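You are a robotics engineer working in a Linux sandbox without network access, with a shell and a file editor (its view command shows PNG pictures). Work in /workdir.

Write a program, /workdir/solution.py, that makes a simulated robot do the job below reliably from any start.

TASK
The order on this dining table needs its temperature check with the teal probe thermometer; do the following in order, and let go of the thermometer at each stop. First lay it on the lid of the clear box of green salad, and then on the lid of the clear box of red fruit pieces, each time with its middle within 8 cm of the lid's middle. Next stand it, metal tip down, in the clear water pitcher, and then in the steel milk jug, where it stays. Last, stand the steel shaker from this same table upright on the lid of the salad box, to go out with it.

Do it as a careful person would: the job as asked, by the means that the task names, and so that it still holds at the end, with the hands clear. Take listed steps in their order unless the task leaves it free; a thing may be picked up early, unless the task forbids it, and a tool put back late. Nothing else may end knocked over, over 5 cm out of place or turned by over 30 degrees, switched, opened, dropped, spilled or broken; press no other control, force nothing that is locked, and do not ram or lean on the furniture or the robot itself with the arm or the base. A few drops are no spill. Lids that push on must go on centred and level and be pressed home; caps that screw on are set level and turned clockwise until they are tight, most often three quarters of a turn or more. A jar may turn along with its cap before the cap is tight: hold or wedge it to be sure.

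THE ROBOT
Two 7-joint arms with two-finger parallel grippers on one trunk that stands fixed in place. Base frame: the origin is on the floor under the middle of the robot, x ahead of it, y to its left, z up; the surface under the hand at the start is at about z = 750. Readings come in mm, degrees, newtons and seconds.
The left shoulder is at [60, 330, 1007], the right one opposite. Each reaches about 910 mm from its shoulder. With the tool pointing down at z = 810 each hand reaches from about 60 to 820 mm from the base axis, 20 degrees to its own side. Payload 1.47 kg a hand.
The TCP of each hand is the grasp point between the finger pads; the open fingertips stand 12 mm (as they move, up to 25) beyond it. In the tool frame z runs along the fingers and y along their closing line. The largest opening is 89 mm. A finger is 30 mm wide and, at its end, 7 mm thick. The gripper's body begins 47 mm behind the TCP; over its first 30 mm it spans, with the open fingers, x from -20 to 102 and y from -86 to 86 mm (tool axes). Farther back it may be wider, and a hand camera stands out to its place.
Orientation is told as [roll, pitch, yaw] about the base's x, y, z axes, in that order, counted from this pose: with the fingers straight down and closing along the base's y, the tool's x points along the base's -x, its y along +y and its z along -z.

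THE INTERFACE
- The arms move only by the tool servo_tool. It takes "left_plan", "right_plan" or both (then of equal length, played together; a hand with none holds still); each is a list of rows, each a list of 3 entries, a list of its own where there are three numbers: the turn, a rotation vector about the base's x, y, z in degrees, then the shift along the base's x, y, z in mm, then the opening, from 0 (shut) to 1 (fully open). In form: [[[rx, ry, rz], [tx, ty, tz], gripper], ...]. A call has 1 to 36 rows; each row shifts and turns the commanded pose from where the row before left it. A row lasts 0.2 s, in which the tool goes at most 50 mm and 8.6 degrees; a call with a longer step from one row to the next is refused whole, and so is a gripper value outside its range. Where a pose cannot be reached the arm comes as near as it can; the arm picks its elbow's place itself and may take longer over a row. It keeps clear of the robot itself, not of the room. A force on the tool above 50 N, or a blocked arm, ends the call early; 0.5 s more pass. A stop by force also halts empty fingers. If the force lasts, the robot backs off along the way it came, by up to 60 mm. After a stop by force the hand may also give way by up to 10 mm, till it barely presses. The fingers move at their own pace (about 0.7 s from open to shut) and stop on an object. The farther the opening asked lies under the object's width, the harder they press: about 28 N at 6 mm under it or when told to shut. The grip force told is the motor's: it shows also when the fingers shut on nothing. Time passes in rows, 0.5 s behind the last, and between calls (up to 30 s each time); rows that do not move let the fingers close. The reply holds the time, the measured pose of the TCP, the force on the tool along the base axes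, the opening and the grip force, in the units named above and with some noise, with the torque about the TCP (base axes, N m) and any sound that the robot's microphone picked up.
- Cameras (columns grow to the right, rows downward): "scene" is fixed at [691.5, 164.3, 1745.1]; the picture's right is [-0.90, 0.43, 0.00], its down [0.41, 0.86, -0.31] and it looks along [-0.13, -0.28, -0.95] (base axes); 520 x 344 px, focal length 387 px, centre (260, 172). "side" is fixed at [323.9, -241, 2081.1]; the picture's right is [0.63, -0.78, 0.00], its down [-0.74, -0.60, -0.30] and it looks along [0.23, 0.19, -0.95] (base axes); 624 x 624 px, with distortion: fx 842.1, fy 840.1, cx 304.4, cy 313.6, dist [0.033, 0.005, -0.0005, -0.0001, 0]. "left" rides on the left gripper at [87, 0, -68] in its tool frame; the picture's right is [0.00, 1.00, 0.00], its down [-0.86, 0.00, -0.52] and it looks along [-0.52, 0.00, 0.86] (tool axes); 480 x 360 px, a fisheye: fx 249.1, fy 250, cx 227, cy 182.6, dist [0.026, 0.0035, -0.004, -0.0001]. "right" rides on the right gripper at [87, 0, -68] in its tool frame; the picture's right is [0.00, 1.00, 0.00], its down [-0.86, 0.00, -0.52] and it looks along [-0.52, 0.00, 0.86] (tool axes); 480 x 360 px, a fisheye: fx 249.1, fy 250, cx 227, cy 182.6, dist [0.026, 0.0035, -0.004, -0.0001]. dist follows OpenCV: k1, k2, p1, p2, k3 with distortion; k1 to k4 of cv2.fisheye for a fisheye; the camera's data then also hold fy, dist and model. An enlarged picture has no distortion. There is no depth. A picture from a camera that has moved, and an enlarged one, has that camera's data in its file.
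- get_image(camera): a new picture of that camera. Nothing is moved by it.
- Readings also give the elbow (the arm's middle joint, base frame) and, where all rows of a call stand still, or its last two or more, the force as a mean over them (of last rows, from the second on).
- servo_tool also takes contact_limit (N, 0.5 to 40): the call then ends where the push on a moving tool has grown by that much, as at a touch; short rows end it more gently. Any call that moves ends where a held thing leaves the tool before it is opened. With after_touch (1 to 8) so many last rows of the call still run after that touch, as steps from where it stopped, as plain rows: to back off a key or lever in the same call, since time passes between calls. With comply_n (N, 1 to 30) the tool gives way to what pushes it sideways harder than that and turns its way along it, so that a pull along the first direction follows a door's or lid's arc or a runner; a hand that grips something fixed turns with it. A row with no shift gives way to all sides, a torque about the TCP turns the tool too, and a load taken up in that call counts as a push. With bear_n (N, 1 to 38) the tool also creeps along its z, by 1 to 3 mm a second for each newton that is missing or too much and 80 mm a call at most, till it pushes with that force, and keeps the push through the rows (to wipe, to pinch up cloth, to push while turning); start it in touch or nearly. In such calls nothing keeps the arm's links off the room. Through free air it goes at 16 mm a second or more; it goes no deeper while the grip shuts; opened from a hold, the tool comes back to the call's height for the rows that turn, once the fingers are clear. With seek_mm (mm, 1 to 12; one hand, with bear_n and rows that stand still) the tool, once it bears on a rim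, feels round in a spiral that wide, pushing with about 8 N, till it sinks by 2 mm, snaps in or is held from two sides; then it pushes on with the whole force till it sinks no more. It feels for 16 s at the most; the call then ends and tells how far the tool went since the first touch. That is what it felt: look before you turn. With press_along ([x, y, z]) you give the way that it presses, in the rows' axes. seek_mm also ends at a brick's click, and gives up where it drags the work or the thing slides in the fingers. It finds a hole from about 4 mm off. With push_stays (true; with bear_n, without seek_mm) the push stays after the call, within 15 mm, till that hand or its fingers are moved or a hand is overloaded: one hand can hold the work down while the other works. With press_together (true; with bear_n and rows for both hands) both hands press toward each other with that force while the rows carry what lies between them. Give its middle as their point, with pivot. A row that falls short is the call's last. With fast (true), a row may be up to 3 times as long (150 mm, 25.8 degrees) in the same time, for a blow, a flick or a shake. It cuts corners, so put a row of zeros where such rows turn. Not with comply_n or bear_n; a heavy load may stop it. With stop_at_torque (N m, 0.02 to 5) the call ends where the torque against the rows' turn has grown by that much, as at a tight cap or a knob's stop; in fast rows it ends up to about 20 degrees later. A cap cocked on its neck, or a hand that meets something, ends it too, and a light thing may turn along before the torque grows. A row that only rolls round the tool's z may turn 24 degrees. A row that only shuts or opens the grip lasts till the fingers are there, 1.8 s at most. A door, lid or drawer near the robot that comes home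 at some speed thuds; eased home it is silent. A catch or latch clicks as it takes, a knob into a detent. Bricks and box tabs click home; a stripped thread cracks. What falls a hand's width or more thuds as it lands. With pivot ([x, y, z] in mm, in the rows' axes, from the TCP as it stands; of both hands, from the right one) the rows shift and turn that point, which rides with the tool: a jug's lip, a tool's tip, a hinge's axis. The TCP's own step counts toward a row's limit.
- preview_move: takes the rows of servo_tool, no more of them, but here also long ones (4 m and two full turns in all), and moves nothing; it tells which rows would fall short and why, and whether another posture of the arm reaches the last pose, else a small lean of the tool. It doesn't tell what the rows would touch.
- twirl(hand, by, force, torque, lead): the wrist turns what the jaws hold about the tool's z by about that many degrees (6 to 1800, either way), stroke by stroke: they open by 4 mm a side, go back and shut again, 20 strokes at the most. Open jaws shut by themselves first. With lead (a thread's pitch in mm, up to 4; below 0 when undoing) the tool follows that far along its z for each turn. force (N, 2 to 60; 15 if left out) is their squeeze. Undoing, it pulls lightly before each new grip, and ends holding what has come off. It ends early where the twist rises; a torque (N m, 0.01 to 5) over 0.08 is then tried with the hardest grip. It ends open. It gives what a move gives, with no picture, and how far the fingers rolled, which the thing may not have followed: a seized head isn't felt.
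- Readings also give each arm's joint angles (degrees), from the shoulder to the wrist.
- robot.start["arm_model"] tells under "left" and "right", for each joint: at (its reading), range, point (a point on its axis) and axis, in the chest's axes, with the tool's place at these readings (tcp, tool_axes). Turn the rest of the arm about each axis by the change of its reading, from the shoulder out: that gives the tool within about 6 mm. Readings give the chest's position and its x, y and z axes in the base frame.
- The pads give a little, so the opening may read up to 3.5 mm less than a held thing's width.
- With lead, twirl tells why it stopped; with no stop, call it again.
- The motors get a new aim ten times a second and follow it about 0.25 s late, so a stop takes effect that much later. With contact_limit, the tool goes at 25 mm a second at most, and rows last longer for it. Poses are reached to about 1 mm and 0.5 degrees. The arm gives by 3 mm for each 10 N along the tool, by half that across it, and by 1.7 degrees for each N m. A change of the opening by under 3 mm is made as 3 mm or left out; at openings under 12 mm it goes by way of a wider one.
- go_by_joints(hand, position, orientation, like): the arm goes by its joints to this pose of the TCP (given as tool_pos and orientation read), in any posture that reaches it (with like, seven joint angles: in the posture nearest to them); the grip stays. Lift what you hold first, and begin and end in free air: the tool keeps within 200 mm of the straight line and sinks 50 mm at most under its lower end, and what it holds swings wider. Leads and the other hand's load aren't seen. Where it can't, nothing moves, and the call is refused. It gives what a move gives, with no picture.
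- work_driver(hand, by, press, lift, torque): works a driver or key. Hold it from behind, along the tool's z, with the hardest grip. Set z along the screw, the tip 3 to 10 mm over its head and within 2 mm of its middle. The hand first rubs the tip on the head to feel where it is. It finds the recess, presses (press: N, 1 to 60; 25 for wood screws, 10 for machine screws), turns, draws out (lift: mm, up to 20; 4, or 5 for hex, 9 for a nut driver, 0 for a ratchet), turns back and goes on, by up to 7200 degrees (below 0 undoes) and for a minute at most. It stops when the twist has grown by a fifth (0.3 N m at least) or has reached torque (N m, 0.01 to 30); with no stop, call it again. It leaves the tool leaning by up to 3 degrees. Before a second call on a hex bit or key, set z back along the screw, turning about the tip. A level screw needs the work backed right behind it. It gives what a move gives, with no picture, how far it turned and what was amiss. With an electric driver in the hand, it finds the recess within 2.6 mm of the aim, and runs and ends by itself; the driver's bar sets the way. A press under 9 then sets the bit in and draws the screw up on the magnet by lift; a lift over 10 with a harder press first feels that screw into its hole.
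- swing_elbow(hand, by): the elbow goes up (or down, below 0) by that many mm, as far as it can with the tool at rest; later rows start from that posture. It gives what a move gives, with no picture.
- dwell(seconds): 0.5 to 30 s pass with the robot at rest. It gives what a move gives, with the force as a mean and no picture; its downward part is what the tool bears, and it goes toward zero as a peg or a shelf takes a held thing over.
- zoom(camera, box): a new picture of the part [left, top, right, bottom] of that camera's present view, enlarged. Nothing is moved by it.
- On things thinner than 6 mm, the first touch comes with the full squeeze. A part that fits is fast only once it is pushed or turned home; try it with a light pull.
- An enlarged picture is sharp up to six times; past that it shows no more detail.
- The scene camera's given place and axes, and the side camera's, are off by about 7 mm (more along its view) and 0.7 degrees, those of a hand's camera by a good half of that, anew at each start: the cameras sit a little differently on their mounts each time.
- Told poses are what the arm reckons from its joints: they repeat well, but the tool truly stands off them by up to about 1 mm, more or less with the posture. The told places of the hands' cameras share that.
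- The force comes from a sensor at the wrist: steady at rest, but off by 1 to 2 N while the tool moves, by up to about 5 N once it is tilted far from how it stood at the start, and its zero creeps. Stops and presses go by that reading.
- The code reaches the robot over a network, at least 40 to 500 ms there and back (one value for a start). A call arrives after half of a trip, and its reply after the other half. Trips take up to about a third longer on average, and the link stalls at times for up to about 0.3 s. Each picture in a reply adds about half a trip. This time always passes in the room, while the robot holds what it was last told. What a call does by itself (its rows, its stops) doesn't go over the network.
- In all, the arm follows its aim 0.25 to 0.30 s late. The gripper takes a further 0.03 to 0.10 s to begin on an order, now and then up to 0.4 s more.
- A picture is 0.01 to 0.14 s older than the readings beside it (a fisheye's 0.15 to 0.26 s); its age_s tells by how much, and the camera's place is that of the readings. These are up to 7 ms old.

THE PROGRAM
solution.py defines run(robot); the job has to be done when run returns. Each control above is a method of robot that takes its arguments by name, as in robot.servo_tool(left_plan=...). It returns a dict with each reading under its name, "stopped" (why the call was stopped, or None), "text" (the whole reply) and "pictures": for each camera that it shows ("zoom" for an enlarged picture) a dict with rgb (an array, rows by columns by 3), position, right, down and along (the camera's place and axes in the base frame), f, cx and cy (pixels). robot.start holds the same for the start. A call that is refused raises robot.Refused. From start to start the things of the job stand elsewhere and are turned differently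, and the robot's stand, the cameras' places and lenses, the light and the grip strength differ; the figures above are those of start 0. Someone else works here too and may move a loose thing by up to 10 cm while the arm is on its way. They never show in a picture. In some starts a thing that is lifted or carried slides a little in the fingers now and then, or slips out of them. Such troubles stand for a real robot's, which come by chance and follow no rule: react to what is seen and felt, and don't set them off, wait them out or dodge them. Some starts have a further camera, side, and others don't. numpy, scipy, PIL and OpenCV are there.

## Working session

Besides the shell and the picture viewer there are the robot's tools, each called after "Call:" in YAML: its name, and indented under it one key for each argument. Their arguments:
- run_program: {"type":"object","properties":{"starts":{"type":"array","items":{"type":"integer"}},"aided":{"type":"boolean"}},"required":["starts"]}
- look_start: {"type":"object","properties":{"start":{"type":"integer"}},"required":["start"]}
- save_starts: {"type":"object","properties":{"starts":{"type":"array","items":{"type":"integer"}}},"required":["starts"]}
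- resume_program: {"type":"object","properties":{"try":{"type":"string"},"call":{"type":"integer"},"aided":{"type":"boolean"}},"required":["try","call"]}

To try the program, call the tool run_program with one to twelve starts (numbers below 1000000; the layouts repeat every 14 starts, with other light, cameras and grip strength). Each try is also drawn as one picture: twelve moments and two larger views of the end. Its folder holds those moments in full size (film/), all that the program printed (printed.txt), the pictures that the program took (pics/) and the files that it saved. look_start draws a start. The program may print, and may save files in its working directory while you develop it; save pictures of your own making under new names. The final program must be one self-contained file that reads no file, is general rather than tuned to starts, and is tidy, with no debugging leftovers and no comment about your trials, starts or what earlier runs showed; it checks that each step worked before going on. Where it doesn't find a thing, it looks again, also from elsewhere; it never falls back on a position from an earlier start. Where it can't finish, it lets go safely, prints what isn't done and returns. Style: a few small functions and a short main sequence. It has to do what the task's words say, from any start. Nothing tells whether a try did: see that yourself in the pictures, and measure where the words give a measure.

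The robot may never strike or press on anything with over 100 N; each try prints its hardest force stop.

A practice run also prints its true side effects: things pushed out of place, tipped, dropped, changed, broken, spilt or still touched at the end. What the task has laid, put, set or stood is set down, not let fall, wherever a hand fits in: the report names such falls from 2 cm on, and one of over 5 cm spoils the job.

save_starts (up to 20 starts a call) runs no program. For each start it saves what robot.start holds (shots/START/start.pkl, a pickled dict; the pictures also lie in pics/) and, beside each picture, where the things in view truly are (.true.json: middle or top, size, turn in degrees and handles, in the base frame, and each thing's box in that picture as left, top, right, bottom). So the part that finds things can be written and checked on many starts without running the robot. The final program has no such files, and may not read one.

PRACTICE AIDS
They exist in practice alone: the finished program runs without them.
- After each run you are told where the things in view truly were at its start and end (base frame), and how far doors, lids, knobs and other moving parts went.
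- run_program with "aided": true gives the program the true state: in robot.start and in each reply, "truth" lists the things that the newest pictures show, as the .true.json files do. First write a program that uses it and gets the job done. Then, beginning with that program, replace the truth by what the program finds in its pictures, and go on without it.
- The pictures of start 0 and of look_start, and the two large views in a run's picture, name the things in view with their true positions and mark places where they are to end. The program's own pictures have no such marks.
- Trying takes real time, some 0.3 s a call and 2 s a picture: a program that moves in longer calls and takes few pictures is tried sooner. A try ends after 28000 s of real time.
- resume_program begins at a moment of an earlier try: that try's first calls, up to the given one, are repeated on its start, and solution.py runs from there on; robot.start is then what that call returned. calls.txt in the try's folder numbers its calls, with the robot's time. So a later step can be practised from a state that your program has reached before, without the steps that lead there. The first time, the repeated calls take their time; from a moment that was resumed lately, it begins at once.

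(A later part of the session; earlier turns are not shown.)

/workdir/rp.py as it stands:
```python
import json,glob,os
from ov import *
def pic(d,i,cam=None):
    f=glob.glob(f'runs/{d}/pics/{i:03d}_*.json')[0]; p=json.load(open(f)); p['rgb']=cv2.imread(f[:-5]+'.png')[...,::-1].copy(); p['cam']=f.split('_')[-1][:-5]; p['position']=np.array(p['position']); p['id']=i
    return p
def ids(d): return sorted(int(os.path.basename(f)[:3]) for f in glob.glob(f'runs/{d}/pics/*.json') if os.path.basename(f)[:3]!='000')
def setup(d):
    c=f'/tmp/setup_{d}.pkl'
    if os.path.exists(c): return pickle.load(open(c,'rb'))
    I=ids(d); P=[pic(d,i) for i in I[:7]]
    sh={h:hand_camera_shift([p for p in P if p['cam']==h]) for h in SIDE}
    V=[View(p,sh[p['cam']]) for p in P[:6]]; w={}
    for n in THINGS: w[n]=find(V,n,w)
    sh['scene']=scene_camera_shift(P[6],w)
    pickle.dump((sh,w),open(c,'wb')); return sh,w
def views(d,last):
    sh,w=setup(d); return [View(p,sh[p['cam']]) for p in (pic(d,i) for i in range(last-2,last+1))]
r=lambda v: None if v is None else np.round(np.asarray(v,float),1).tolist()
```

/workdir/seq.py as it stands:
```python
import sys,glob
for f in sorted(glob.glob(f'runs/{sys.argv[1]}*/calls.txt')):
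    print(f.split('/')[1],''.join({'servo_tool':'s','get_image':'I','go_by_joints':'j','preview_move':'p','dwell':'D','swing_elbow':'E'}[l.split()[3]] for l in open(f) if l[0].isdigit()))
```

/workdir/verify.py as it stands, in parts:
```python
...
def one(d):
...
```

Call:
run_program:
  starts: [182,183,184,185,186,187,188,189,190,191,192,193]
  aided: false

```text
start 182: the program ran to its end; ended at 349 s after 156 calls; force stops 0; side effects: none; picture: runs/047_start182/film.png
truly, at the start (base frame, mm): probe thermometer middle [474.0, -134.0, 760.0], turned 77.0 degrees; salad box middle [868.0, 10.0, 780.0], turned 90.0 degrees; fruit box middle [598.0, 7.0, 780.0], turned -86.0 degrees; water pitcher top [590.0, -300.0, 754.0], turned -100.0 degrees; oregano shaker middle [490.0, 230.0, 815.0], turned 0.0 degrees; water pitcher middle [590.0, -329.0, 830.0], turned 0.0 degrees
truly, at the end (base frame, mm): probe thermometer middle [800.0, -156.0, 859.0], turned 180.0 degrees; salad box middle [868.0, 10.0, 780.0], turned 90.0 degrees; fruit box middle [598.0, 7.0, 780.0], turned -86.0 degrees; water pitcher top [590.0, -300.0, 754.0], turned -100.0 degrees; oregano shaker middle [863.0, 9.0, 875.0], turned -65.0 degrees; water pitcher middle [590.0, -329.0, 830.0], turned 0.0 degrees

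start 183: the program ran to its end; ended at 529 s after 245 calls; force stops 0; side effects: none; picture: runs/047_start183/film.png
truly, at the start (base frame, mm): probe thermometer middle [428.0, -186.0, 760.0], turned -176.0 degrees; salad box middle [810.0, 47.0, 780.0], turned -125.0 degrees; fruit box middle [384.0, 50.0, 780.0], turned 0.0 degrees; oregano shaker middle [440.0, 230.0, 815.0], turned 0.0 degrees; water pitcher middle [540.0, -329.0, 830.0], turned 0.0 degrees; milk jug middle [652.0, 49.0, 825.0], turned 4.0 degrees
truly, at the end (base frame, mm): probe thermometer middle [647.0, 71.0, 860.0], turned -144.0 degrees; salad box middle [810.0, 47.0, 780.0], turned -125.0 degrees; fruit box middle [384.0, 50.0, 780.0], turned 0.0 degrees; oregano shaker middle [811.0, 45.0, 875.0], turned 70.0 degrees; water pitcher middle [540.0, -329.0, 830.0], turned 0.0 degrees

start 184: the program ran to its end; ended at 410 s after 180 calls; force stops 0; side effects: none; picture: runs/047_start184/film.png
truly, at the start (base frame, mm): probe thermometer middle [408.0, -43.0, 760.0], turned -6.0 degrees; salad box middle [572.0, 67.0, 780.0], turned 68.0 degrees; fruit box middle [380.0, 123.0, 780.0], turned -56.0 degrees; water pitcher top [540.0, -200.0, 754.0], turned -100.0 degrees; oregano shaker middle [440.0, 330.0, 815.0], turned 0.0 degrees; water pitcher middle [540.0, -229.0, 830.0], turned 0.0 degrees
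truly, at the end (base frame, mm): probe thermometer middle [744.0, 148.0, 859.0], turned -175.0 degrees; salad box middle [572.0, 67.0, 780.0], turned 68.0 degrees; fruit box middle [380.0, 123.0, 780.0], turned -56.0 degrees; oregano shaker middle [573.0, 66.0, 875.0], turned -19.0 degrees; water pitcher middle [540.0, -229.0, 830.0], turned 0.0 degrees

start 185: the program ran to its end; ended at 342 s after 152 calls; force stops 0; side effects: none; picture: runs/047_start185/film.png
truly, at the start (base frame, mm): probe thermometer middle [315.0, -222.0, 760.0], turned 95.0 degrees; salad box middle [748.0, 107.0, 780.0], turned 48.0 degrees; fruit box middle [417.0, 84.0, 780.0], turned 115.0 degrees; water pitcher top [490.0, -250.0, 754.0], turned -100.0 degrees; oregano shaker middle [390.0, 280.0, 815.0], turned 0.0 degrees; water pitcher middle [490.0, -279.0, 830.0], turned 0.0 degrees; milk jug middle [657.0, -163.0, 825.0], turned -1.0 degrees
truly, at the end (base frame, mm): probe thermometer middle [651.0, -129.0, 859.0], turned 143.0 degrees; salad box middle [748.0, 107.0, 780.0], turned 48.0 degrees; fruit box middle [417.0, 84.0, 780.0], turned 115.0 degrees; oregano shaker middle [746.0, 105.0, 875.0], turned -109.0 degrees; water pitcher middle [490.0, -279.0, 830.0], turned 0.0 degrees

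start 186: the program ran to its end; ended at 377 s after 169 calls; force stops 0; side effects: none; picture: runs/047_start186/film.png
truly, at the start (base frame, mm): probe thermometer middle [378.0, -152.0, 760.0], turned -111.0 degrees; salad box middle [676.0, 75.0, 780.0], turned -155.0 degrees; fruit box middle [534.0, 20.0, 780.0], turned 88.0 degrees; water pitcher top [540.0, -300.0, 754.0], turned -100.0 degrees; oregano shaker middle [440.0, 230.0, 815.0], turned 0.0 degrees; water pitcher middle [540.0, -329.0, 830.0], turned 0.0 degrees; milk jug middle [750.0, -171.0, 825.0], turned 65.0 degrees
truly, at the end (base frame, mm): probe thermometer middle [715.0, -159.0, 859.0], turned 179.0 degrees; salad box middle [676.0, 75.0, 780.0], turned -155.0 degrees; fruit box middle [534.0, 20.0, 780.0], turned 88.0 degrees; water pitcher top [540.0, -300.0, 754.0], turned -100.0 degrees; oregano shaker middle [680.0, 78.0, 875.0], turned -6.0 degrees; water pitcher middle [540.0, -329.0, 830.0], turned 0.0 degrees

start 187: the program ran to its end; ended at 425 s after 193 calls; force stops 0; side effects: none; picture: runs/047_start187/film.png
truly, at the start (base frame, mm): probe thermometer middle [464.0, -211.0, 760.0], turned 0.0 degrees; salad box middle [512.0, -32.0, 780.0], turned -122.0 degrees; fruit box middle [358.0, 105.0, 780.0], turned 178.0 degrees; water pitcher top [540.0, -300.0, 754.0], turned -100.0 degrees; oregano shaker middle [440.0, 230.0, 815.0], turned 0.0 degrees; water pitcher middle [540.0, -329.0, 830.0], turned 0.0 degrees
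truly, at the end (base frame, mm): probe thermometer middle [821.0, -122.0, 860.0], turned -171.0 degrees; salad box middle [512.0, -32.0, 780.0], turned -122.0 degrees; fruit box middle [358.0, 105.0, 780.0], turned 178.0 degrees; water pitcher top [540.0, -300.0, 754.0], turned -100.0 degrees; oregano shaker middle [513.0, -30.0, 875.0], turned -30.0 degrees; water pitcher middle [540.0, -329.0, 830.0], turned 0.0 degrees

start 188: the program ran to its end; ended at 340 s after 149 calls; force stops 0; side effects: none; picture: runs/047_start188/film.png
truly, at the start (base frame, mm): probe thermometer middle [410.0, -175.0, 760.0], turned 92.0 degrees; salad box middle [687.0, 56.0, 780.0], turned 117.0 degrees; fruit box middle [375.0, 42.0, 780.0], turned -139.0 degrees; oregano shaker middle [440.0, 230.0, 815.0], turned 0.0 degrees; water pitcher middle [540.0, -329.0, 830.0], turned 0.0 degrees
truly, at the end (base frame, mm): probe thermometer middle [725.0, -185.0, 859.0], turned 171.0 degrees; salad box middle [687.0, 56.0, 780.0], turned 117.0 degrees; fruit box middle [375.0, 42.0, 780.0], turned -139.0 degrees; water pitcher top [540.0, -300.0, 754.0], turned -100.0 degrees; oregano shaker middle [683.0, 58.0, 875.0], turned -32.0 degrees; water pitcher middle [540.0, -329.0, 830.0], turned 0.0 degrees

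start 189: the program ran to its end; ended at 364 s after 172 calls; force stops 0; side effects: none; picture: runs/047_start189/film.png
truly, at the start (base frame, mm): probe thermometer middle [460.0, -42.0, 760.0], turned -85.0 degrees; salad box middle [661.0, 113.0, 780.0], turned 103.0 degrees; fruit box middle [350.0, 112.0, 780.0], turned -102.0 degrees; water pitcher top [490.0, -250.0, 754.0], turned -100.0 degrees; oregano shaker middle [390.0, 280.0, 815.0], turned 0.0 degrees; water pitcher middle [490.0, -279.0, 830.0], turned 0.0 degrees; milk jug middle [598.0, -83.0, 825.0], turned 11.0 degrees
truly, at the end (base frame, mm): probe thermometer middle [585.0, -51.0, 859.0], turned 150.0 degrees; salad box middle [661.0, 113.0, 780.0], turned 103.0 degrees; fruit box middle [350.0, 112.0, 780.0], turned -102.0 degrees; water pitcher top [490.0, -250.0, 754.0], turned -100.0 degrees; oregano shaker middle [654.0, 114.0, 875.0], turned -21.0 degrees; water pitcher middle [490.0, -279.0, 830.0], turned 0.0 degrees

start 190: the program ran to its end; ended at 389 s after 178 calls; force stops 0; side effects: none; picture: runs/047_start190/film.png
truly, at the start (base frame, mm): probe thermometer middle [492.0, -8.0, 760.0], turned 5.0 degrees; salad box middle [587.0, 184.0, 780.0], turned 138.0 degrees; fruit box middle [402.0, 164.0, 780.0], turned 118.0 degrees; oregano shaker middle [390.0, 330.0, 815.0], turned 0.0 degrees; water pitcher middle [490.0, -229.0, 830.0], turned 0.0 degrees
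truly, at the end (base frame, mm): probe thermometer middle [698.0, -23.0, 859.0], turned 148.0 degrees; salad box middle [587.0, 184.0, 780.0], turned 138.0 degrees; fruit box middle [402.0, 164.0, 780.0], turned 118.0 degrees; oregano shaker middle [588.0, 186.0, 875.0], turned -21.0 degrees; water pitcher middle [490.0, -229.0, 830.0], turned 0.0 degrees

start 191: the program ran to its end; ended at 448 s after 191 calls; force stops 0; side effects: none; picture: runs/047_start191/film.png
truly, at the start (base frame, mm): probe thermometer middle [410.0, -54.0, 760.0], turned 15.0 degrees; salad box middle [631.0, 166.0, 780.0], turned 131.0 degrees; fruit box middle [365.0, 172.0, 780.0], turned 62.0 degrees; water pitcher top [540.0, -200.0, 754.0], turned -100.0 degrees; oregano shaker middle [440.0, 330.0, 815.0], turned 0.0 degrees; water pitcher middle [540.0, -229.0, 830.0], turned 0.0 degrees; milk jug middle [693.0, -65.0, 825.0], turned -11.0 degrees
truly, at the end (base frame, mm): probe thermometer middle [690.0, -33.0, 859.0], turned 151.0 degrees; salad box middle [631.0, 166.0, 780.0], turned 131.0 degrees; fruit box middle [365.0, 172.0, 780.0], turned 62.0 degrees; oregano shaker middle [635.0, 162.0, 875.0], turned -22.0 degrees; water pitcher middle [540.0, -229.0, 830.0], turned 0.0 degrees

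start 192: the program ran to its end; ended at 366 s after 172 calls; force stops 0; side effects: none; picture: runs/047_start192/film.png
truly, at the start (base frame, mm): probe thermometer middle [404.0, -125.0, 760.0], turned 103.0 degrees; salad box middle [563.0, 66.0, 780.0], turned -89.0 degrees; fruit box middle [374.0, 91.0, 780.0], turned 66.0 degrees; water pitcher top [540.0, -300.0, 754.0], turned -100.0 degrees; oregano shaker middle [440.0, 230.0, 815.0], turned 0.0 degrees; water pitcher middle [540.0, -329.0, 830.0], turned 0.0 degrees; milk jug middle [724.0, -124.0, 825.0], turned -139.0 degrees
truly, at the end (base frame, mm): probe thermometer middle [734.0, -146.0, 859.0], turned 180.0 degrees; salad box middle [563.0, 66.0, 780.0], turned -89.0 degrees; fruit box middle [374.0, 91.0, 780.0], turned 66.0 degrees; water pitcher top [540.0, -300.0, 754.0], turned -100.0 degrees; oregano shaker middle [564.0, 64.0, 875.0], turned -22.0 degrees; water pitcher middle [540.0, -329.0, 830.0], turned 0.0 degrees

start 193: the program ran to its end; ended at 330 s after 150 calls; force stops 0; side effects: none; picture: runs/047_start193/film.png
truly, at the start (base frame, mm): probe thermometer middle [481.0, -76.0, 760.0], turned -180.0 degrees; salad box middle [726.0, 67.0, 780.0], turned -10.0 degrees; fruit box middle [393.0, 81.0, 780.0], turned 125.0 degrees; water pitcher top [540.0, -300.0, 754.0], turned -100.0 degrees; oregano shaker middle [440.0, 230.0, 815.0], turned 0.0 degrees; water pitcher middle [540.0, -329.0, 830.0], turned 0.0 degrees
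truly, at the end (base frame, mm): probe thermometer middle [822.0, -92.0, 859.0], turned -180.0 degrees; salad box middle [726.0, 67.0, 780.0], turned -10.0 degrees; fruit box middle [393.0, 81.0, 780.0], turned 125.0 degrees; water pitcher top [540.0, -300.0, 754.0], turned -100.0 degrees; oregano shaker middle [724.0, 69.0, 875.0], turned 55.0 degrees; water pitcher middle [540.0, -329.0, 830.0], turned 0.0 degrees
```

```bash
cd /workdir && python seq.py 047; cat runs/047_start*/printed.txt; python verify.py 047
```

```text
047_start182 sssjjIIjjIIjjIIIjpspssIIIsIsspsIIIssssIIIsjjpspssIIIsIsspsIIIssssIIIsjjpspssIIIsIsspsIIIssssIIIsjpspssIIIsIsspsIIIssssIIIsjpspssIIIsIsspsIIIssssIIIsjIIIIII
047_start183 ssjsjIIjjIIjjIIIjpspssIIIsIsspsIIIssssIIIpssIIIsIsspsDssIIIsjpspssIIIsIsspsIIIssssIIIsjjpspssIIIsIsspsDssIIIsjpspssIIIsIssIIIpssIIIsIssssIIIsjpspssIIIsIsspsIIIssssIIIsjpspssIIIsIssssIIIjpspssIIIsIsspsIIIssssIIIsjjpspssIIIsIsspsIIIssssIIIsjIIIIII
047_start184 sssjjIIjjIIjjIIIjpspssIIIsIsspsIIIssssIIIsjjpspssIIIsIsspsIIIssssIIIsjjpspssIIIsIsspsIIIssssIIIsjjpspssIIIsIsspsIIIpsIIIssssIIIsjjpspssIIIsIssIIIsjjpspssIIIsIsspsIIIssssIIIsjIIIIII
047_start185 sssjsjIIjjIIjjIIIjpspssIIIsIsspsIIIssssIIIpssIIIsIsspsIIIssssIIIsjjpspssIIIsIsspsIIIssssIIIsjjpspssIIIsIsspsIIIssssIIIsjpspssIIIsIsspsIIIssssIIIsjIIIIII
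047_start186 sssjsjIIjjIIjjIIIjpspssIIIsIssIIIsjpspssIIIsIsspsIIIssssIIIpssIIIsIsspsIIIssssIIIsjjpspssIIIsIsspsIIIssssIIIsjpspssIIIsIsspsIIIssssIIIsjjpspssIIIsIsspsIIIssssIIIsjIIIIII
047_start187 sssjsjIIjjIIjjIIIjpspssIIIsIsspsIIIssssIIIsjpspssIIIsIssssIIIsjpspssIIIsIsspsIIIssssIIIsjjpspssIIIsIssssIIIsjpspssIIIsIsspsIIIssssIIIsjpspssIIIsIsspsIIIssssIIIsjpspssIIIsIsspsIIIssssIIIsjIIIIII
047_start188 ssjjIIjjIIjjIIIjpspssIIIsIsspsIIIssssIIIpssIIIsIsspsIIIssssIIIsjjpspssIIIsIsspsIIIssssIIIsjpspssIIIsIsspsIIIssssIIIsjpspssIIIsIsspsIIIssssIIIsjIIIIII
047_start189 ssjsjIIjjIIjjIIIjpspssIIIsssIIIsjpspssIIIsIsspsIIIssssIIIsjpspssIIIsIsspsIIIssssIIIsjjpspssIIIsIsspsIIIssssIIIsjjpspssIIIsIsspsIIIssssIIIsjjpspssIIIsIsspsIIIssssIIIsjIIIIII
047_start190 ssjjIIjjIIjjIIIjpspssIIIsIsspsIIIssssIIIsjjpspssIIIsIsspsIIIssssIIIsjjpspssIIIsIsspsDssIIIsjpspssIIIsIsspsIIIssssIIIsjjpspssIIIsIsspsIIIssssIIIsjjpspssIIIsIsspsIIIssssIIIsjIIIIII
047_start191 ssjjIIjjIIjjIIIjpspssIIIsssIIIsjpspssIIIsIsspsIIIssssIIIsjjpspssIIIsIssssIIIsjpspssIIIsIsspsIIIssssIIIsjjpspssIIIsIsspsIIIssssIIIsjjpspssIIIsIsspsIIIssssIIIsjjpspssIIIsIsspsIIIssssIIIsjIIIIII
047_start192 sssjsjIIjjIIjjIIIjpspssIIIsIssIIIsjpspssIIIsIsspsIIIssssIIIsjjpspssIIIsIsspsIIIssssIIIsjpspssIIIsIsspsIIIssssIIIsjpspssIIIsIsspsIIIssssIIIsjpspssIIIsIsspsIIIssssIIIsjIIIIII
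047_start193 ssjjIIjjIIjjIIIjpspssIIIsIsspsIIIssssIIIpssIIIsIsspsIIIssssIIIsjjpspssIIIsIsspsIIIssssIIIsjpspssIIIsIsspsIIIssssIIIsjjpspssIIIsIsspsIIIssssIIIsjIIIIII
047_start182 50:salad off 43 z 820 | 83:fruit off 43 z 820 | 115:water tip off 44 z 755 | 144:milk  tip off 48 z 755 | 172:milk  tip off 50 z 755
047_start183 50:salad off 44 z 820 | 102:fruit off 43 z 820 | 164:fruit off 38 z 826 | 192:water tip off 38 z 755 | 211:water tip off 41 z 755 | 236:milk  tip off 48 z 755 | 263:none
047_start184 50:salad off 43 z 820 | 83:fruit off 41 z 820 | 115:water tip off 46 z 755 | 150:milk  tip off 48 z 755 | 197:milk  tip off 34 z 755
047_start185 52:salad off 42 z 820 | 78:fruit off 42 z 820 | 109:water tip off 41 z 755 | 139:milk  tip off 44 z 755 | 167:milk  tip off 50 z 755
047_start186 72:salad off 41 z 820 | 97:fruit off 44 z 820 | 128:water tip off 43 z 755 | 156:milk  tip off 45 z 755 | 184:milk  tip off 51 z 755
047_start187 52:salad off 42 z 820 | 75:salad off 36 z 826 | 105:fruit off 42 z 826 | 128:fruit off 44 z 826 | 157:water tip off 41 z 755 | 185:milk  tip off 41 z 755 | 211:milk  tip off 49 z 755
047_start188 49:salad off 42 z 820 | 75:fruit off 43 z 820 | 107:water tip off 44 z 755 | 136:milk  tip off 44 z 755 | 163:milk  tip off 49 z 755
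047_start189 69:salad off 43 z 820 | 99:fruit off 43 z 820 | 130:water tip off 46 z 755 | 160:milk  tip off 51 z 755 | 188:none
047_start190 49:salad off 42 z 820 | 82:fruit off 43 z 820 | 139:water tip off 47 z 755 | 169:milk  tip off 49 z 755 | 197:milk  tip off 45 z 755
047_start192 71:salad off 43 z 820 | 103:fruit off 44 z 820 | 132:water tip off 42 z 755 | 160:milk  tip off 45 z 755 | 187:milk  tip off 48 z 755
047_start193 49:salad off 43 z 820 | 75:fruit off 43 z 820 | 106:water tip off 45 z 755 | 135:milk  tip off 49 z 755 | 163:milk  tip off 50 z 755multiprocessing.pool.RemoteTraceback: 
"""
Traceback (most recent call last):
  File "/workdir/verify.py", line 13, in one
    V=views(d,i); at=find(V,PROBE,w); s=f'{i}:none'
  File "/workdir/rp.py", line 17, in views
    sh,w=setup(d); return [View(p,sh[p['cam']]) for p in (pic(d,i) for i in range(last-2,last+1))]
                                                         ^^^^^^^^^^^^^^^^^^^^^^^^^^^^^^^^^^^^^^^^
  File "/workdir/rp.py", line 17, in <genexpr>
    sh,w=setup(d); return [View(p,sh[p['cam']]) for p in (pic(d,i) for i in range(last-2,last+1))]
                                                          ~~~^^^^^
  File "/workdir/rp.py", line 4, in pic
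    f=glob.glob(f'runs/{d}/pics/{i:03d}_*.json')[0]; p=json.load(open(f)); p['rgb']=cv2.imread(f[:-5]+'.png')[...,::-1].copy(); p['cam']=f.split('_')[-1][:-5]; p['position']=np.array(p['position']); p['id']=i
      ~~~~~~~~~~~~~~~~~~~~~~~~~~~~~~~~~~~~~~~~~~^^^
IndexError: list index out of range
"""

The above exception was the direct cause of the following exception:

Traceback (most recent call last):
  File "/workdir/verify.py", line 25, in <module>
    with Pool(os.cpu_count()) as P: R=P.map(one,D,1)
                                      ~~~~~^^^^^^^^^
IndexError: list index out of range
```

```bash
cd /workdir && cat rp.py; ls runs/047_start191/pics | grep png | tr '\n' ' '; echo; sed -n 15,40p runs/047_start191/calls.txt | cut -c1-200; cat sheet.py
```

```text
import json,glob,os
from ov import *
def pic(d,i,cam=None):
    f=glob.glob(f'runs/{d}/pics/{i:03d}_*.json')[0]; p=json.load(open(f)); p['rgb']=cv2.imread(f[:-5]+'.png')[...,::-1].copy(); p['cam']=f.split('_')[-1][:-5]; p['position']=np.array(p['position']); p['id']=i
    return p
def ids(d): return sorted(int(os.path.basename(f)[:3]) for f in glob.glob(f'runs/{d}/pics/*.json') if os.path.basename(f)[:3]!='000')
def setup(d):
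    c=f'/tmp/setup_{d}.pkl'
    if os.path.exists(c): return pickle.load(open(c,'rb'))
    I=ids(d); P=[pic(d,i) for i in I[:7]]
    sh={h:hand_camera_shift([p for p in P if p['cam']==h]) for h in SIDE}
    V=[View(p,sh[p['cam']]) for p in P[:6]]; w={}
    for n in THINGS: w[n]=find(V,n,w)
    sh['scene']=scene_camera_shift(P[6],w)
    pickle.dump((sh,w),open(c,'wb')); return sh,w
def views(d,last):
    sh,w=setup(d); return [View(p,sh[p['cam']]) for p in (pic(d,i) for i in range(last-2,last+1))]
r=lambda v: None if v is None else np.round(np.asarray(v,float),1).tolist()
000_left.png 000_right.png 000_scene.png 000_side.png 006_left.png 007_right.png 011_left.png 012_right.png 016_left.png 017_right.png 018_scene.png 027_left.png 028_right.png 029_scene.png 035_left.png 036_right.png 037_scene.png 047_left.png 048_right.png 049_scene.png 052_right.png 058_left.png 059_right.png 060_scene.png 066_left.png 067_right.png 068_scene.png 079_left.png 080_right.png 081_scene.png 084_left.png 089_left.png 090_right.png 092_scene.png 101_left.png 102_right.png 103_scene.png 106_left.png 111_left.png 112_right.png 113_scene.png 119_left.png 120_right.png 121_scene.png 131_left.png 132_right.png 133_scene.png 135_right.png 141_left.png 142_right.png 143_scene.png 149_left.png 150_right.png 151_scene.png 161_left.png 162_right.png 163_scene.png 165_left.png 171_left.png 172_right.png 173_scene.png 178_left.png 179_right.png 181_scene.png 191_left.png 192_right.png 193_scene.png 195_right.png 200_left.png 201_right.png 202_scene.png 207_left.png 208_right.png 209_scene.png 212_left.png 213_right.png 214_scene.png 215_left.png 216_right.png 217_scene.png 
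15 43.9 s get_image
16 50.9 s go_by_joints
17 51.1 s preview_move
18 53.1 s servo_tool
19 53.3 s preview_move
20 54.7 s servo_tool
21 60.9 s servo_tool
22 61.2 s get_image
23 61.5 s get_image
24 61.9 s get_image
25 74.8 s servo_tool
26 75.8 s servo_tool
27 80.2 s servo_tool
28 80.4 s get_image
29 80.7 s get_image
30 81.1 s get_image
31 95.0 s servo_tool
32 96.4 s go_by_joints
33 96.7 s preview_move
34 98.7 s servo_tool
35 98.9 s preview_move
36 99.8 s servo_tool
37 106.3 s servo_tool
38 106.5 s get_image
39 106.9 s get_image
40 107.2 s get_image
import sys,glob,cv2,numpy as np
d,cam=sys.argv[1],sys.argv[2]
fs=sorted(glob.glob(f'runs/{d}/pics/*_{cam}.png'))
if len(sys.argv)>3: fs=[f for f in fs if int(sys.argv[3])<=int(f.split('/')[-1][:3])<=int(sys.argv[4])]
W=int(sys.argv[5]) if len(sys.argv)>5 else 320; H=W*2//3; n=1920//W
ims=[]
for f in fs:
    im=cv2.resize(cv2.imread(f),(W,H),interpolation=cv2.INTER_AREA); cv2.putText(im,f.split('/')[-1][:-4],(3,14),0,0.5,(0,255,255),1); ims.append(im)
while len(ims)%n: ims.append(ims[0]*0)
cv2.imwrite('/tmp/sheet_%s.png'%d[-3:],np.vstack([np.hstack(ims[i:i+n]) for i in range(0,len(ims),n)])); print(len(fs))
```

```bash
cd /workdir && python - <<'E'
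s=open('rp.py').read()
s=s.replace("(pic(d,i) for i in range(last-2,last+1))","(pic(d,i) for i in [k for k in ids(d) if k<=last][-3:])")
open('rp.py','w').write(s)
E
python - <<'E'
import sys; sys.path.insert(0,'/workdir')
import verify
verify.one('047_start191')
E
python sheet.py 047_start183 scene; python sheet.py 047_start187 scene
python - <<'E'
import glob,cv2,numpy as np
rows=[]
for st,lo,hi in ((189,0,45),(191,0,45),(186,0,48),(192,0,48),(184,140,185)):
    fs=[f for f in sorted(glob.glob(f'/workdir/runs/047_start{st}/pics/*_scene.png')) if lo<=int(f.split('/')[-1][:3])<=hi][:4]
    ims=[]
    for f in fs:
        im=cv2.resize(cv2.imread(f),(420,278),interpolation=cv2.INTER_AREA); cv2.putText(im,f'{st} '+f.split('/')[-1][:-4],(3,14),0,0.5,(0,255,255),1); ims.append(im)
    ims+= [ims[0]*0]*(4-len(ims)); rows.append(np.hstack(ims))
cv2.imwrite('/tmp/x.png',np.vstack(rows))
E
```

```text
047_start191 68:salad off 42 z 820 | 92:salad off 42 z 820 | 121:fruit off 44 z 820 | 151:water tip off 42 z 755 | 181:milk  tip off 32 z 755 | 209:milk  tip off 49 z 755
29
23
```

View /tmp/x.png

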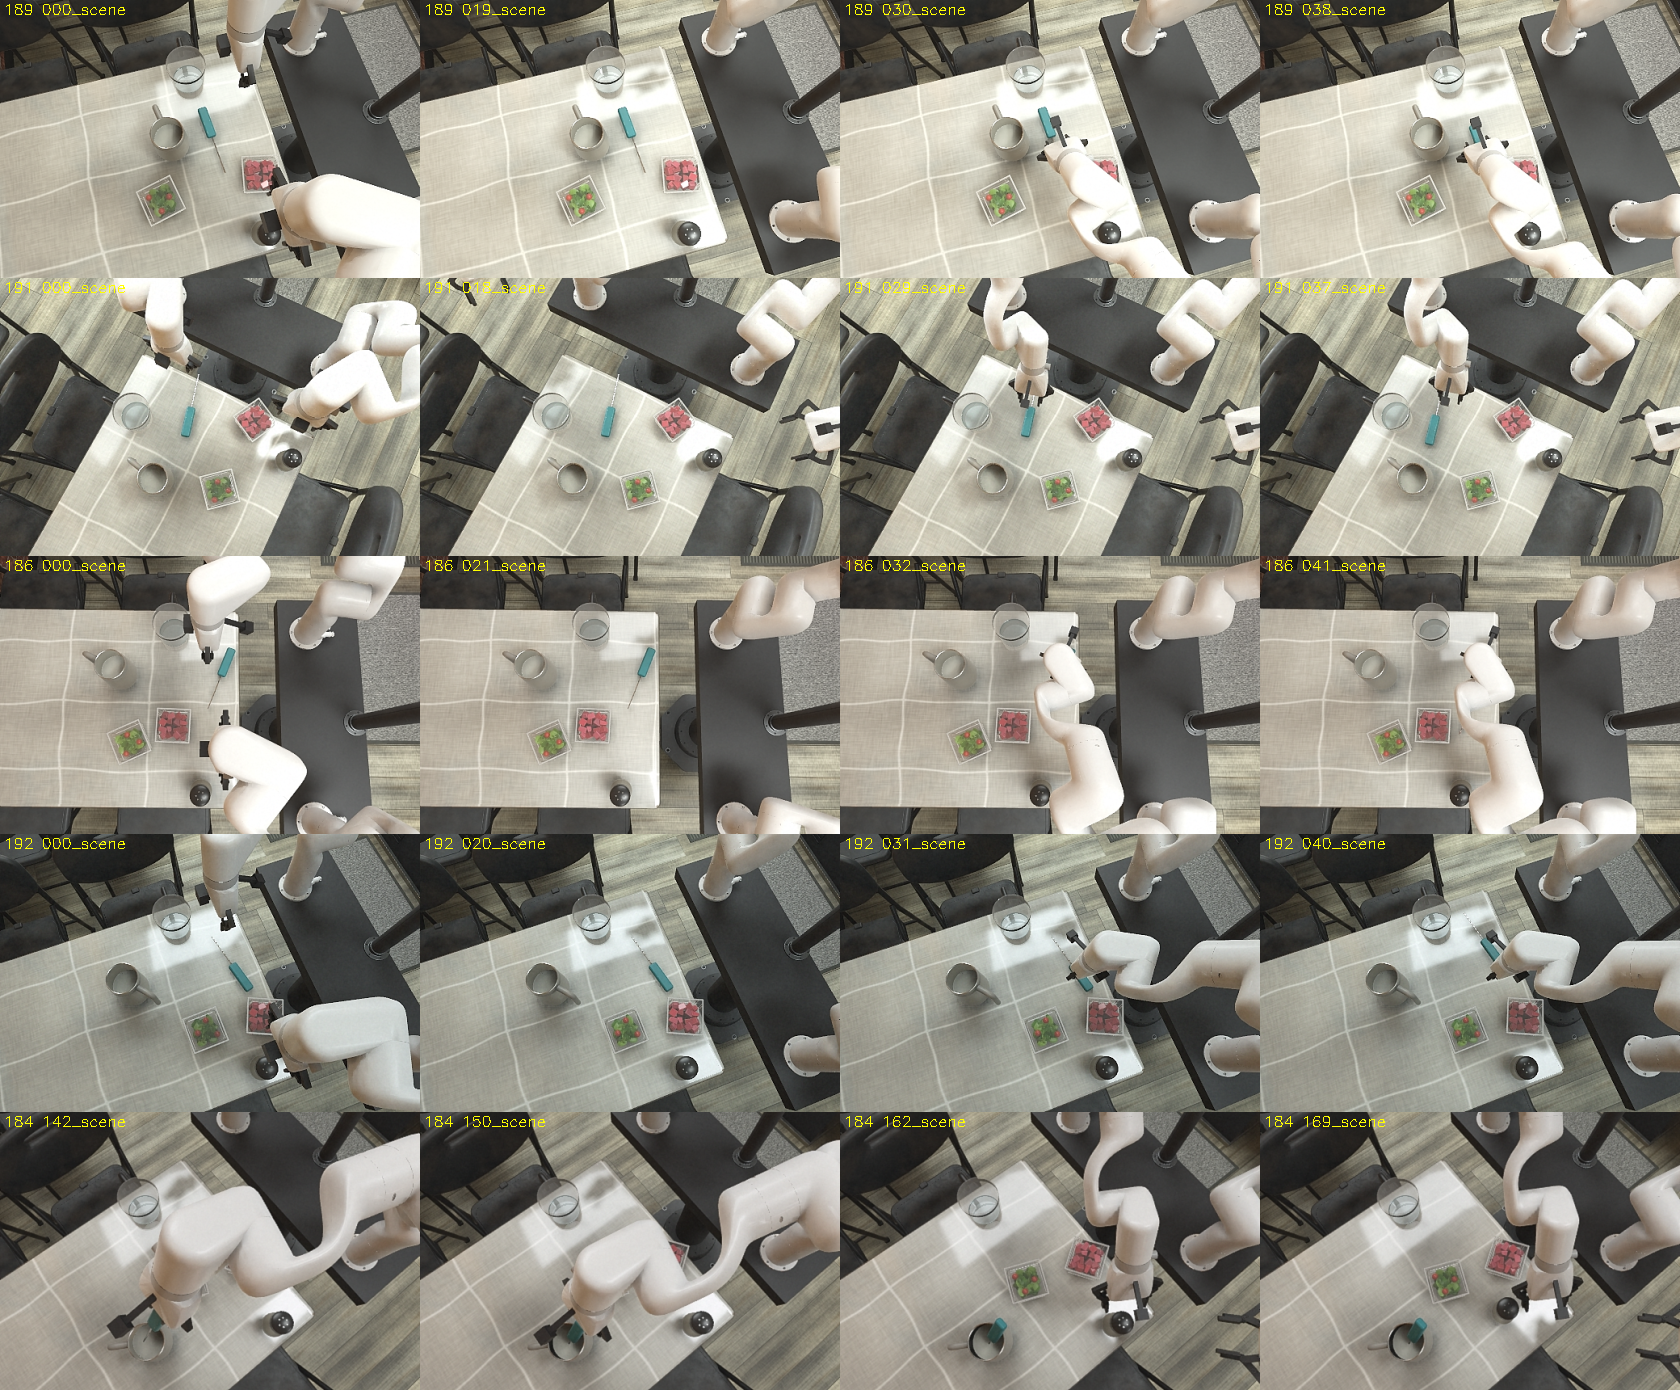

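View /tmp/sheet_183.png

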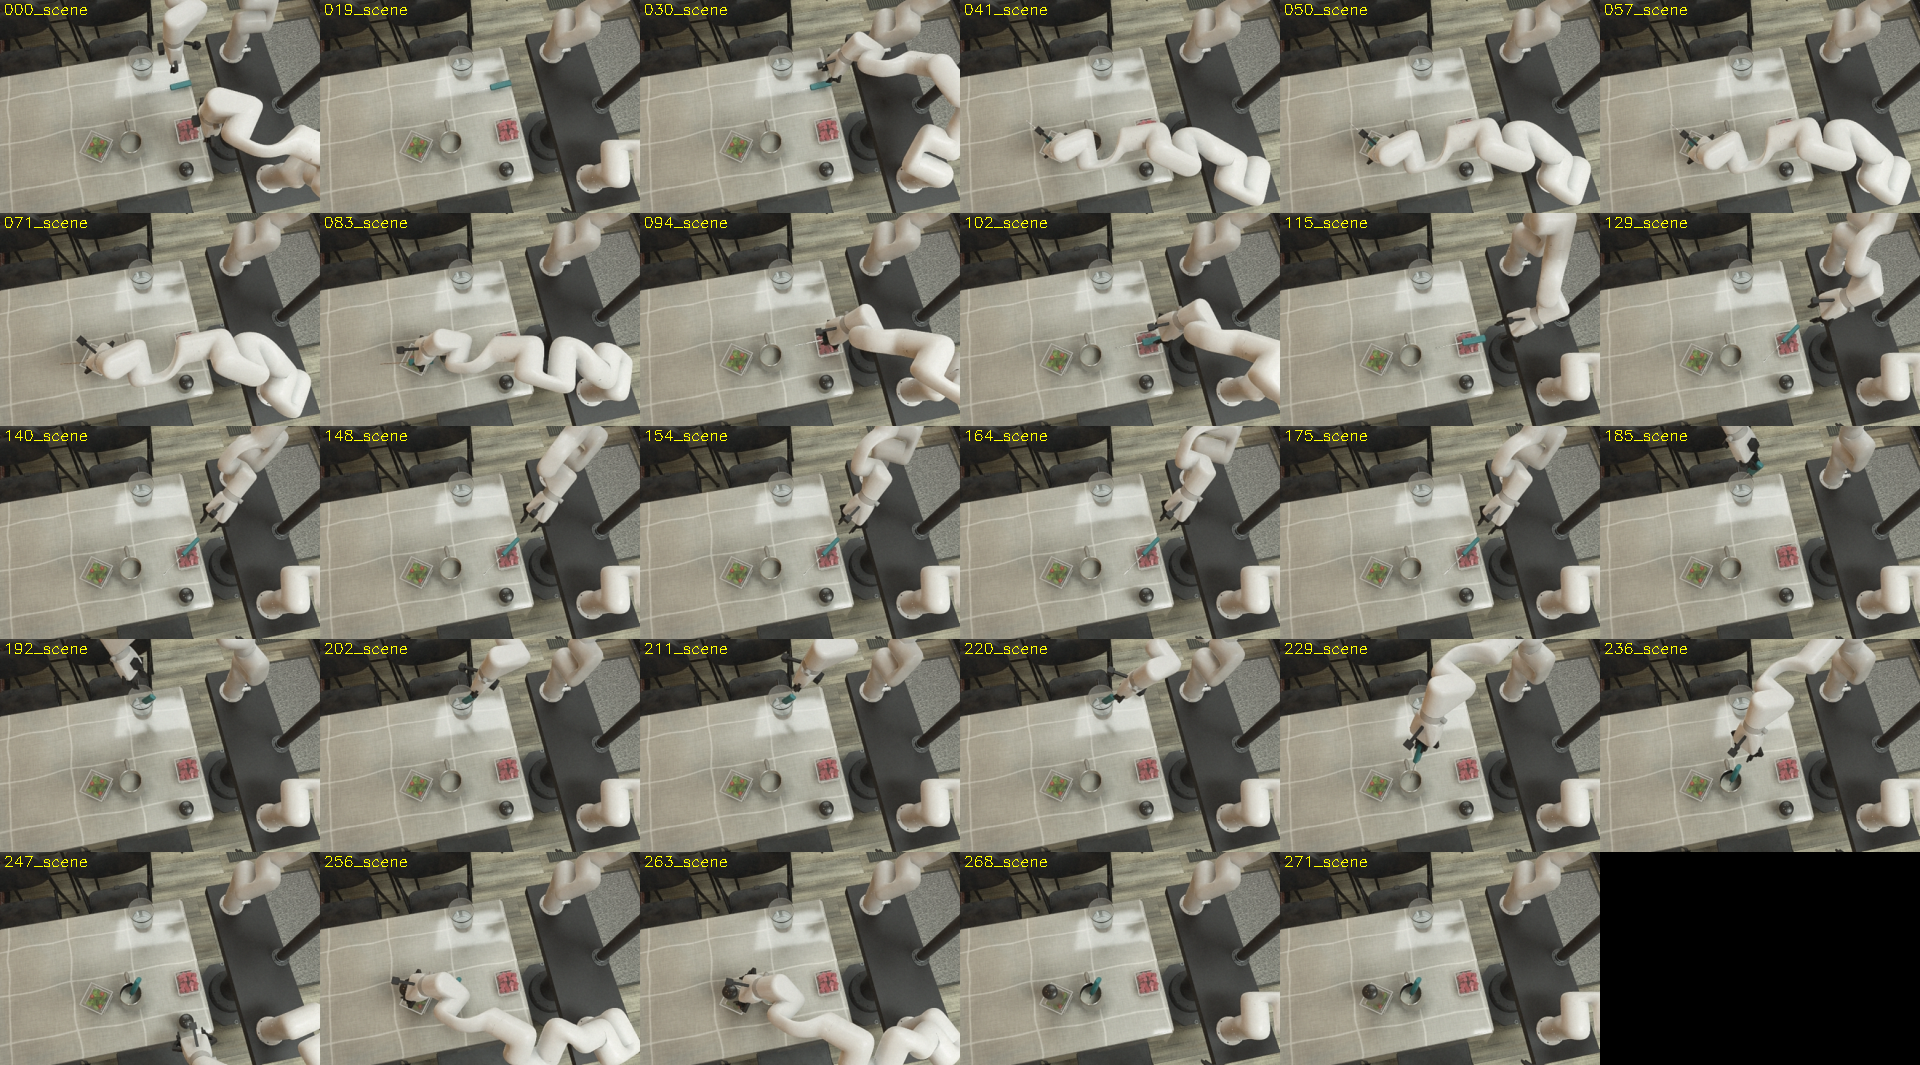

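```bash
cd /workdir && cat > ends.py <<'E'
import glob,cv2,sys,numpy as np
ims=[]
for d in sorted(glob.glob(f'/workdir/runs/{sys.argv[1]}_start*')):
    f=sorted(glob.glob(d+'/pics/*_scene.png'))[-1]
    im=cv2.resize(cv2.imread(f),(480,318),interpolation=cv2.INTER_AREA); cv2.putText(im,d[-3:],(3,16),0,0.6,(0,255,255),2); ims.append(im)
ims+=[0*ims[0]]*(-len(ims)%4)
cv2.imwrite('/tmp/ends.png',np.vstack([np.hstack(ims[i:i+4]) for i in range(0,len(ims),4)]))
E
python ends.py 047; ls runs/047_start189; python - <<'E'
import glob,cv2,numpy as np
rows=[]
for st,cam,lo,hi in ((189,'left',25,50),(191,'right',25,50),(186,'left',28,50),(190,'scene',80,125)):
    fs=[f for f in sorted(glob.glob(f'/workdir/runs/047_start{st}/pics/*_{cam}.png')) if lo<=int(f.split('/')[-1][:3])<=hi][:4]
    ims=[]
    for f in fs:
        im=cv2.resize(cv2.imread(f),(400,290),interpolation=cv2.INTER_AREA); cv2.putText(im,f'{st} '+f.split('/')[-1][:-4],(3,14),0,0.5,(0,255,255),1); ims.append(im)
    ims+= [ims[0]*0]*(4-len(ims)); rows.append(np.hstack(ims))
cv2.imwrite('/tmp/x.png',np.vstack(rows))
E
```

```text
calls.txt
film
film.png
pics
printed.txt
solution.py
```

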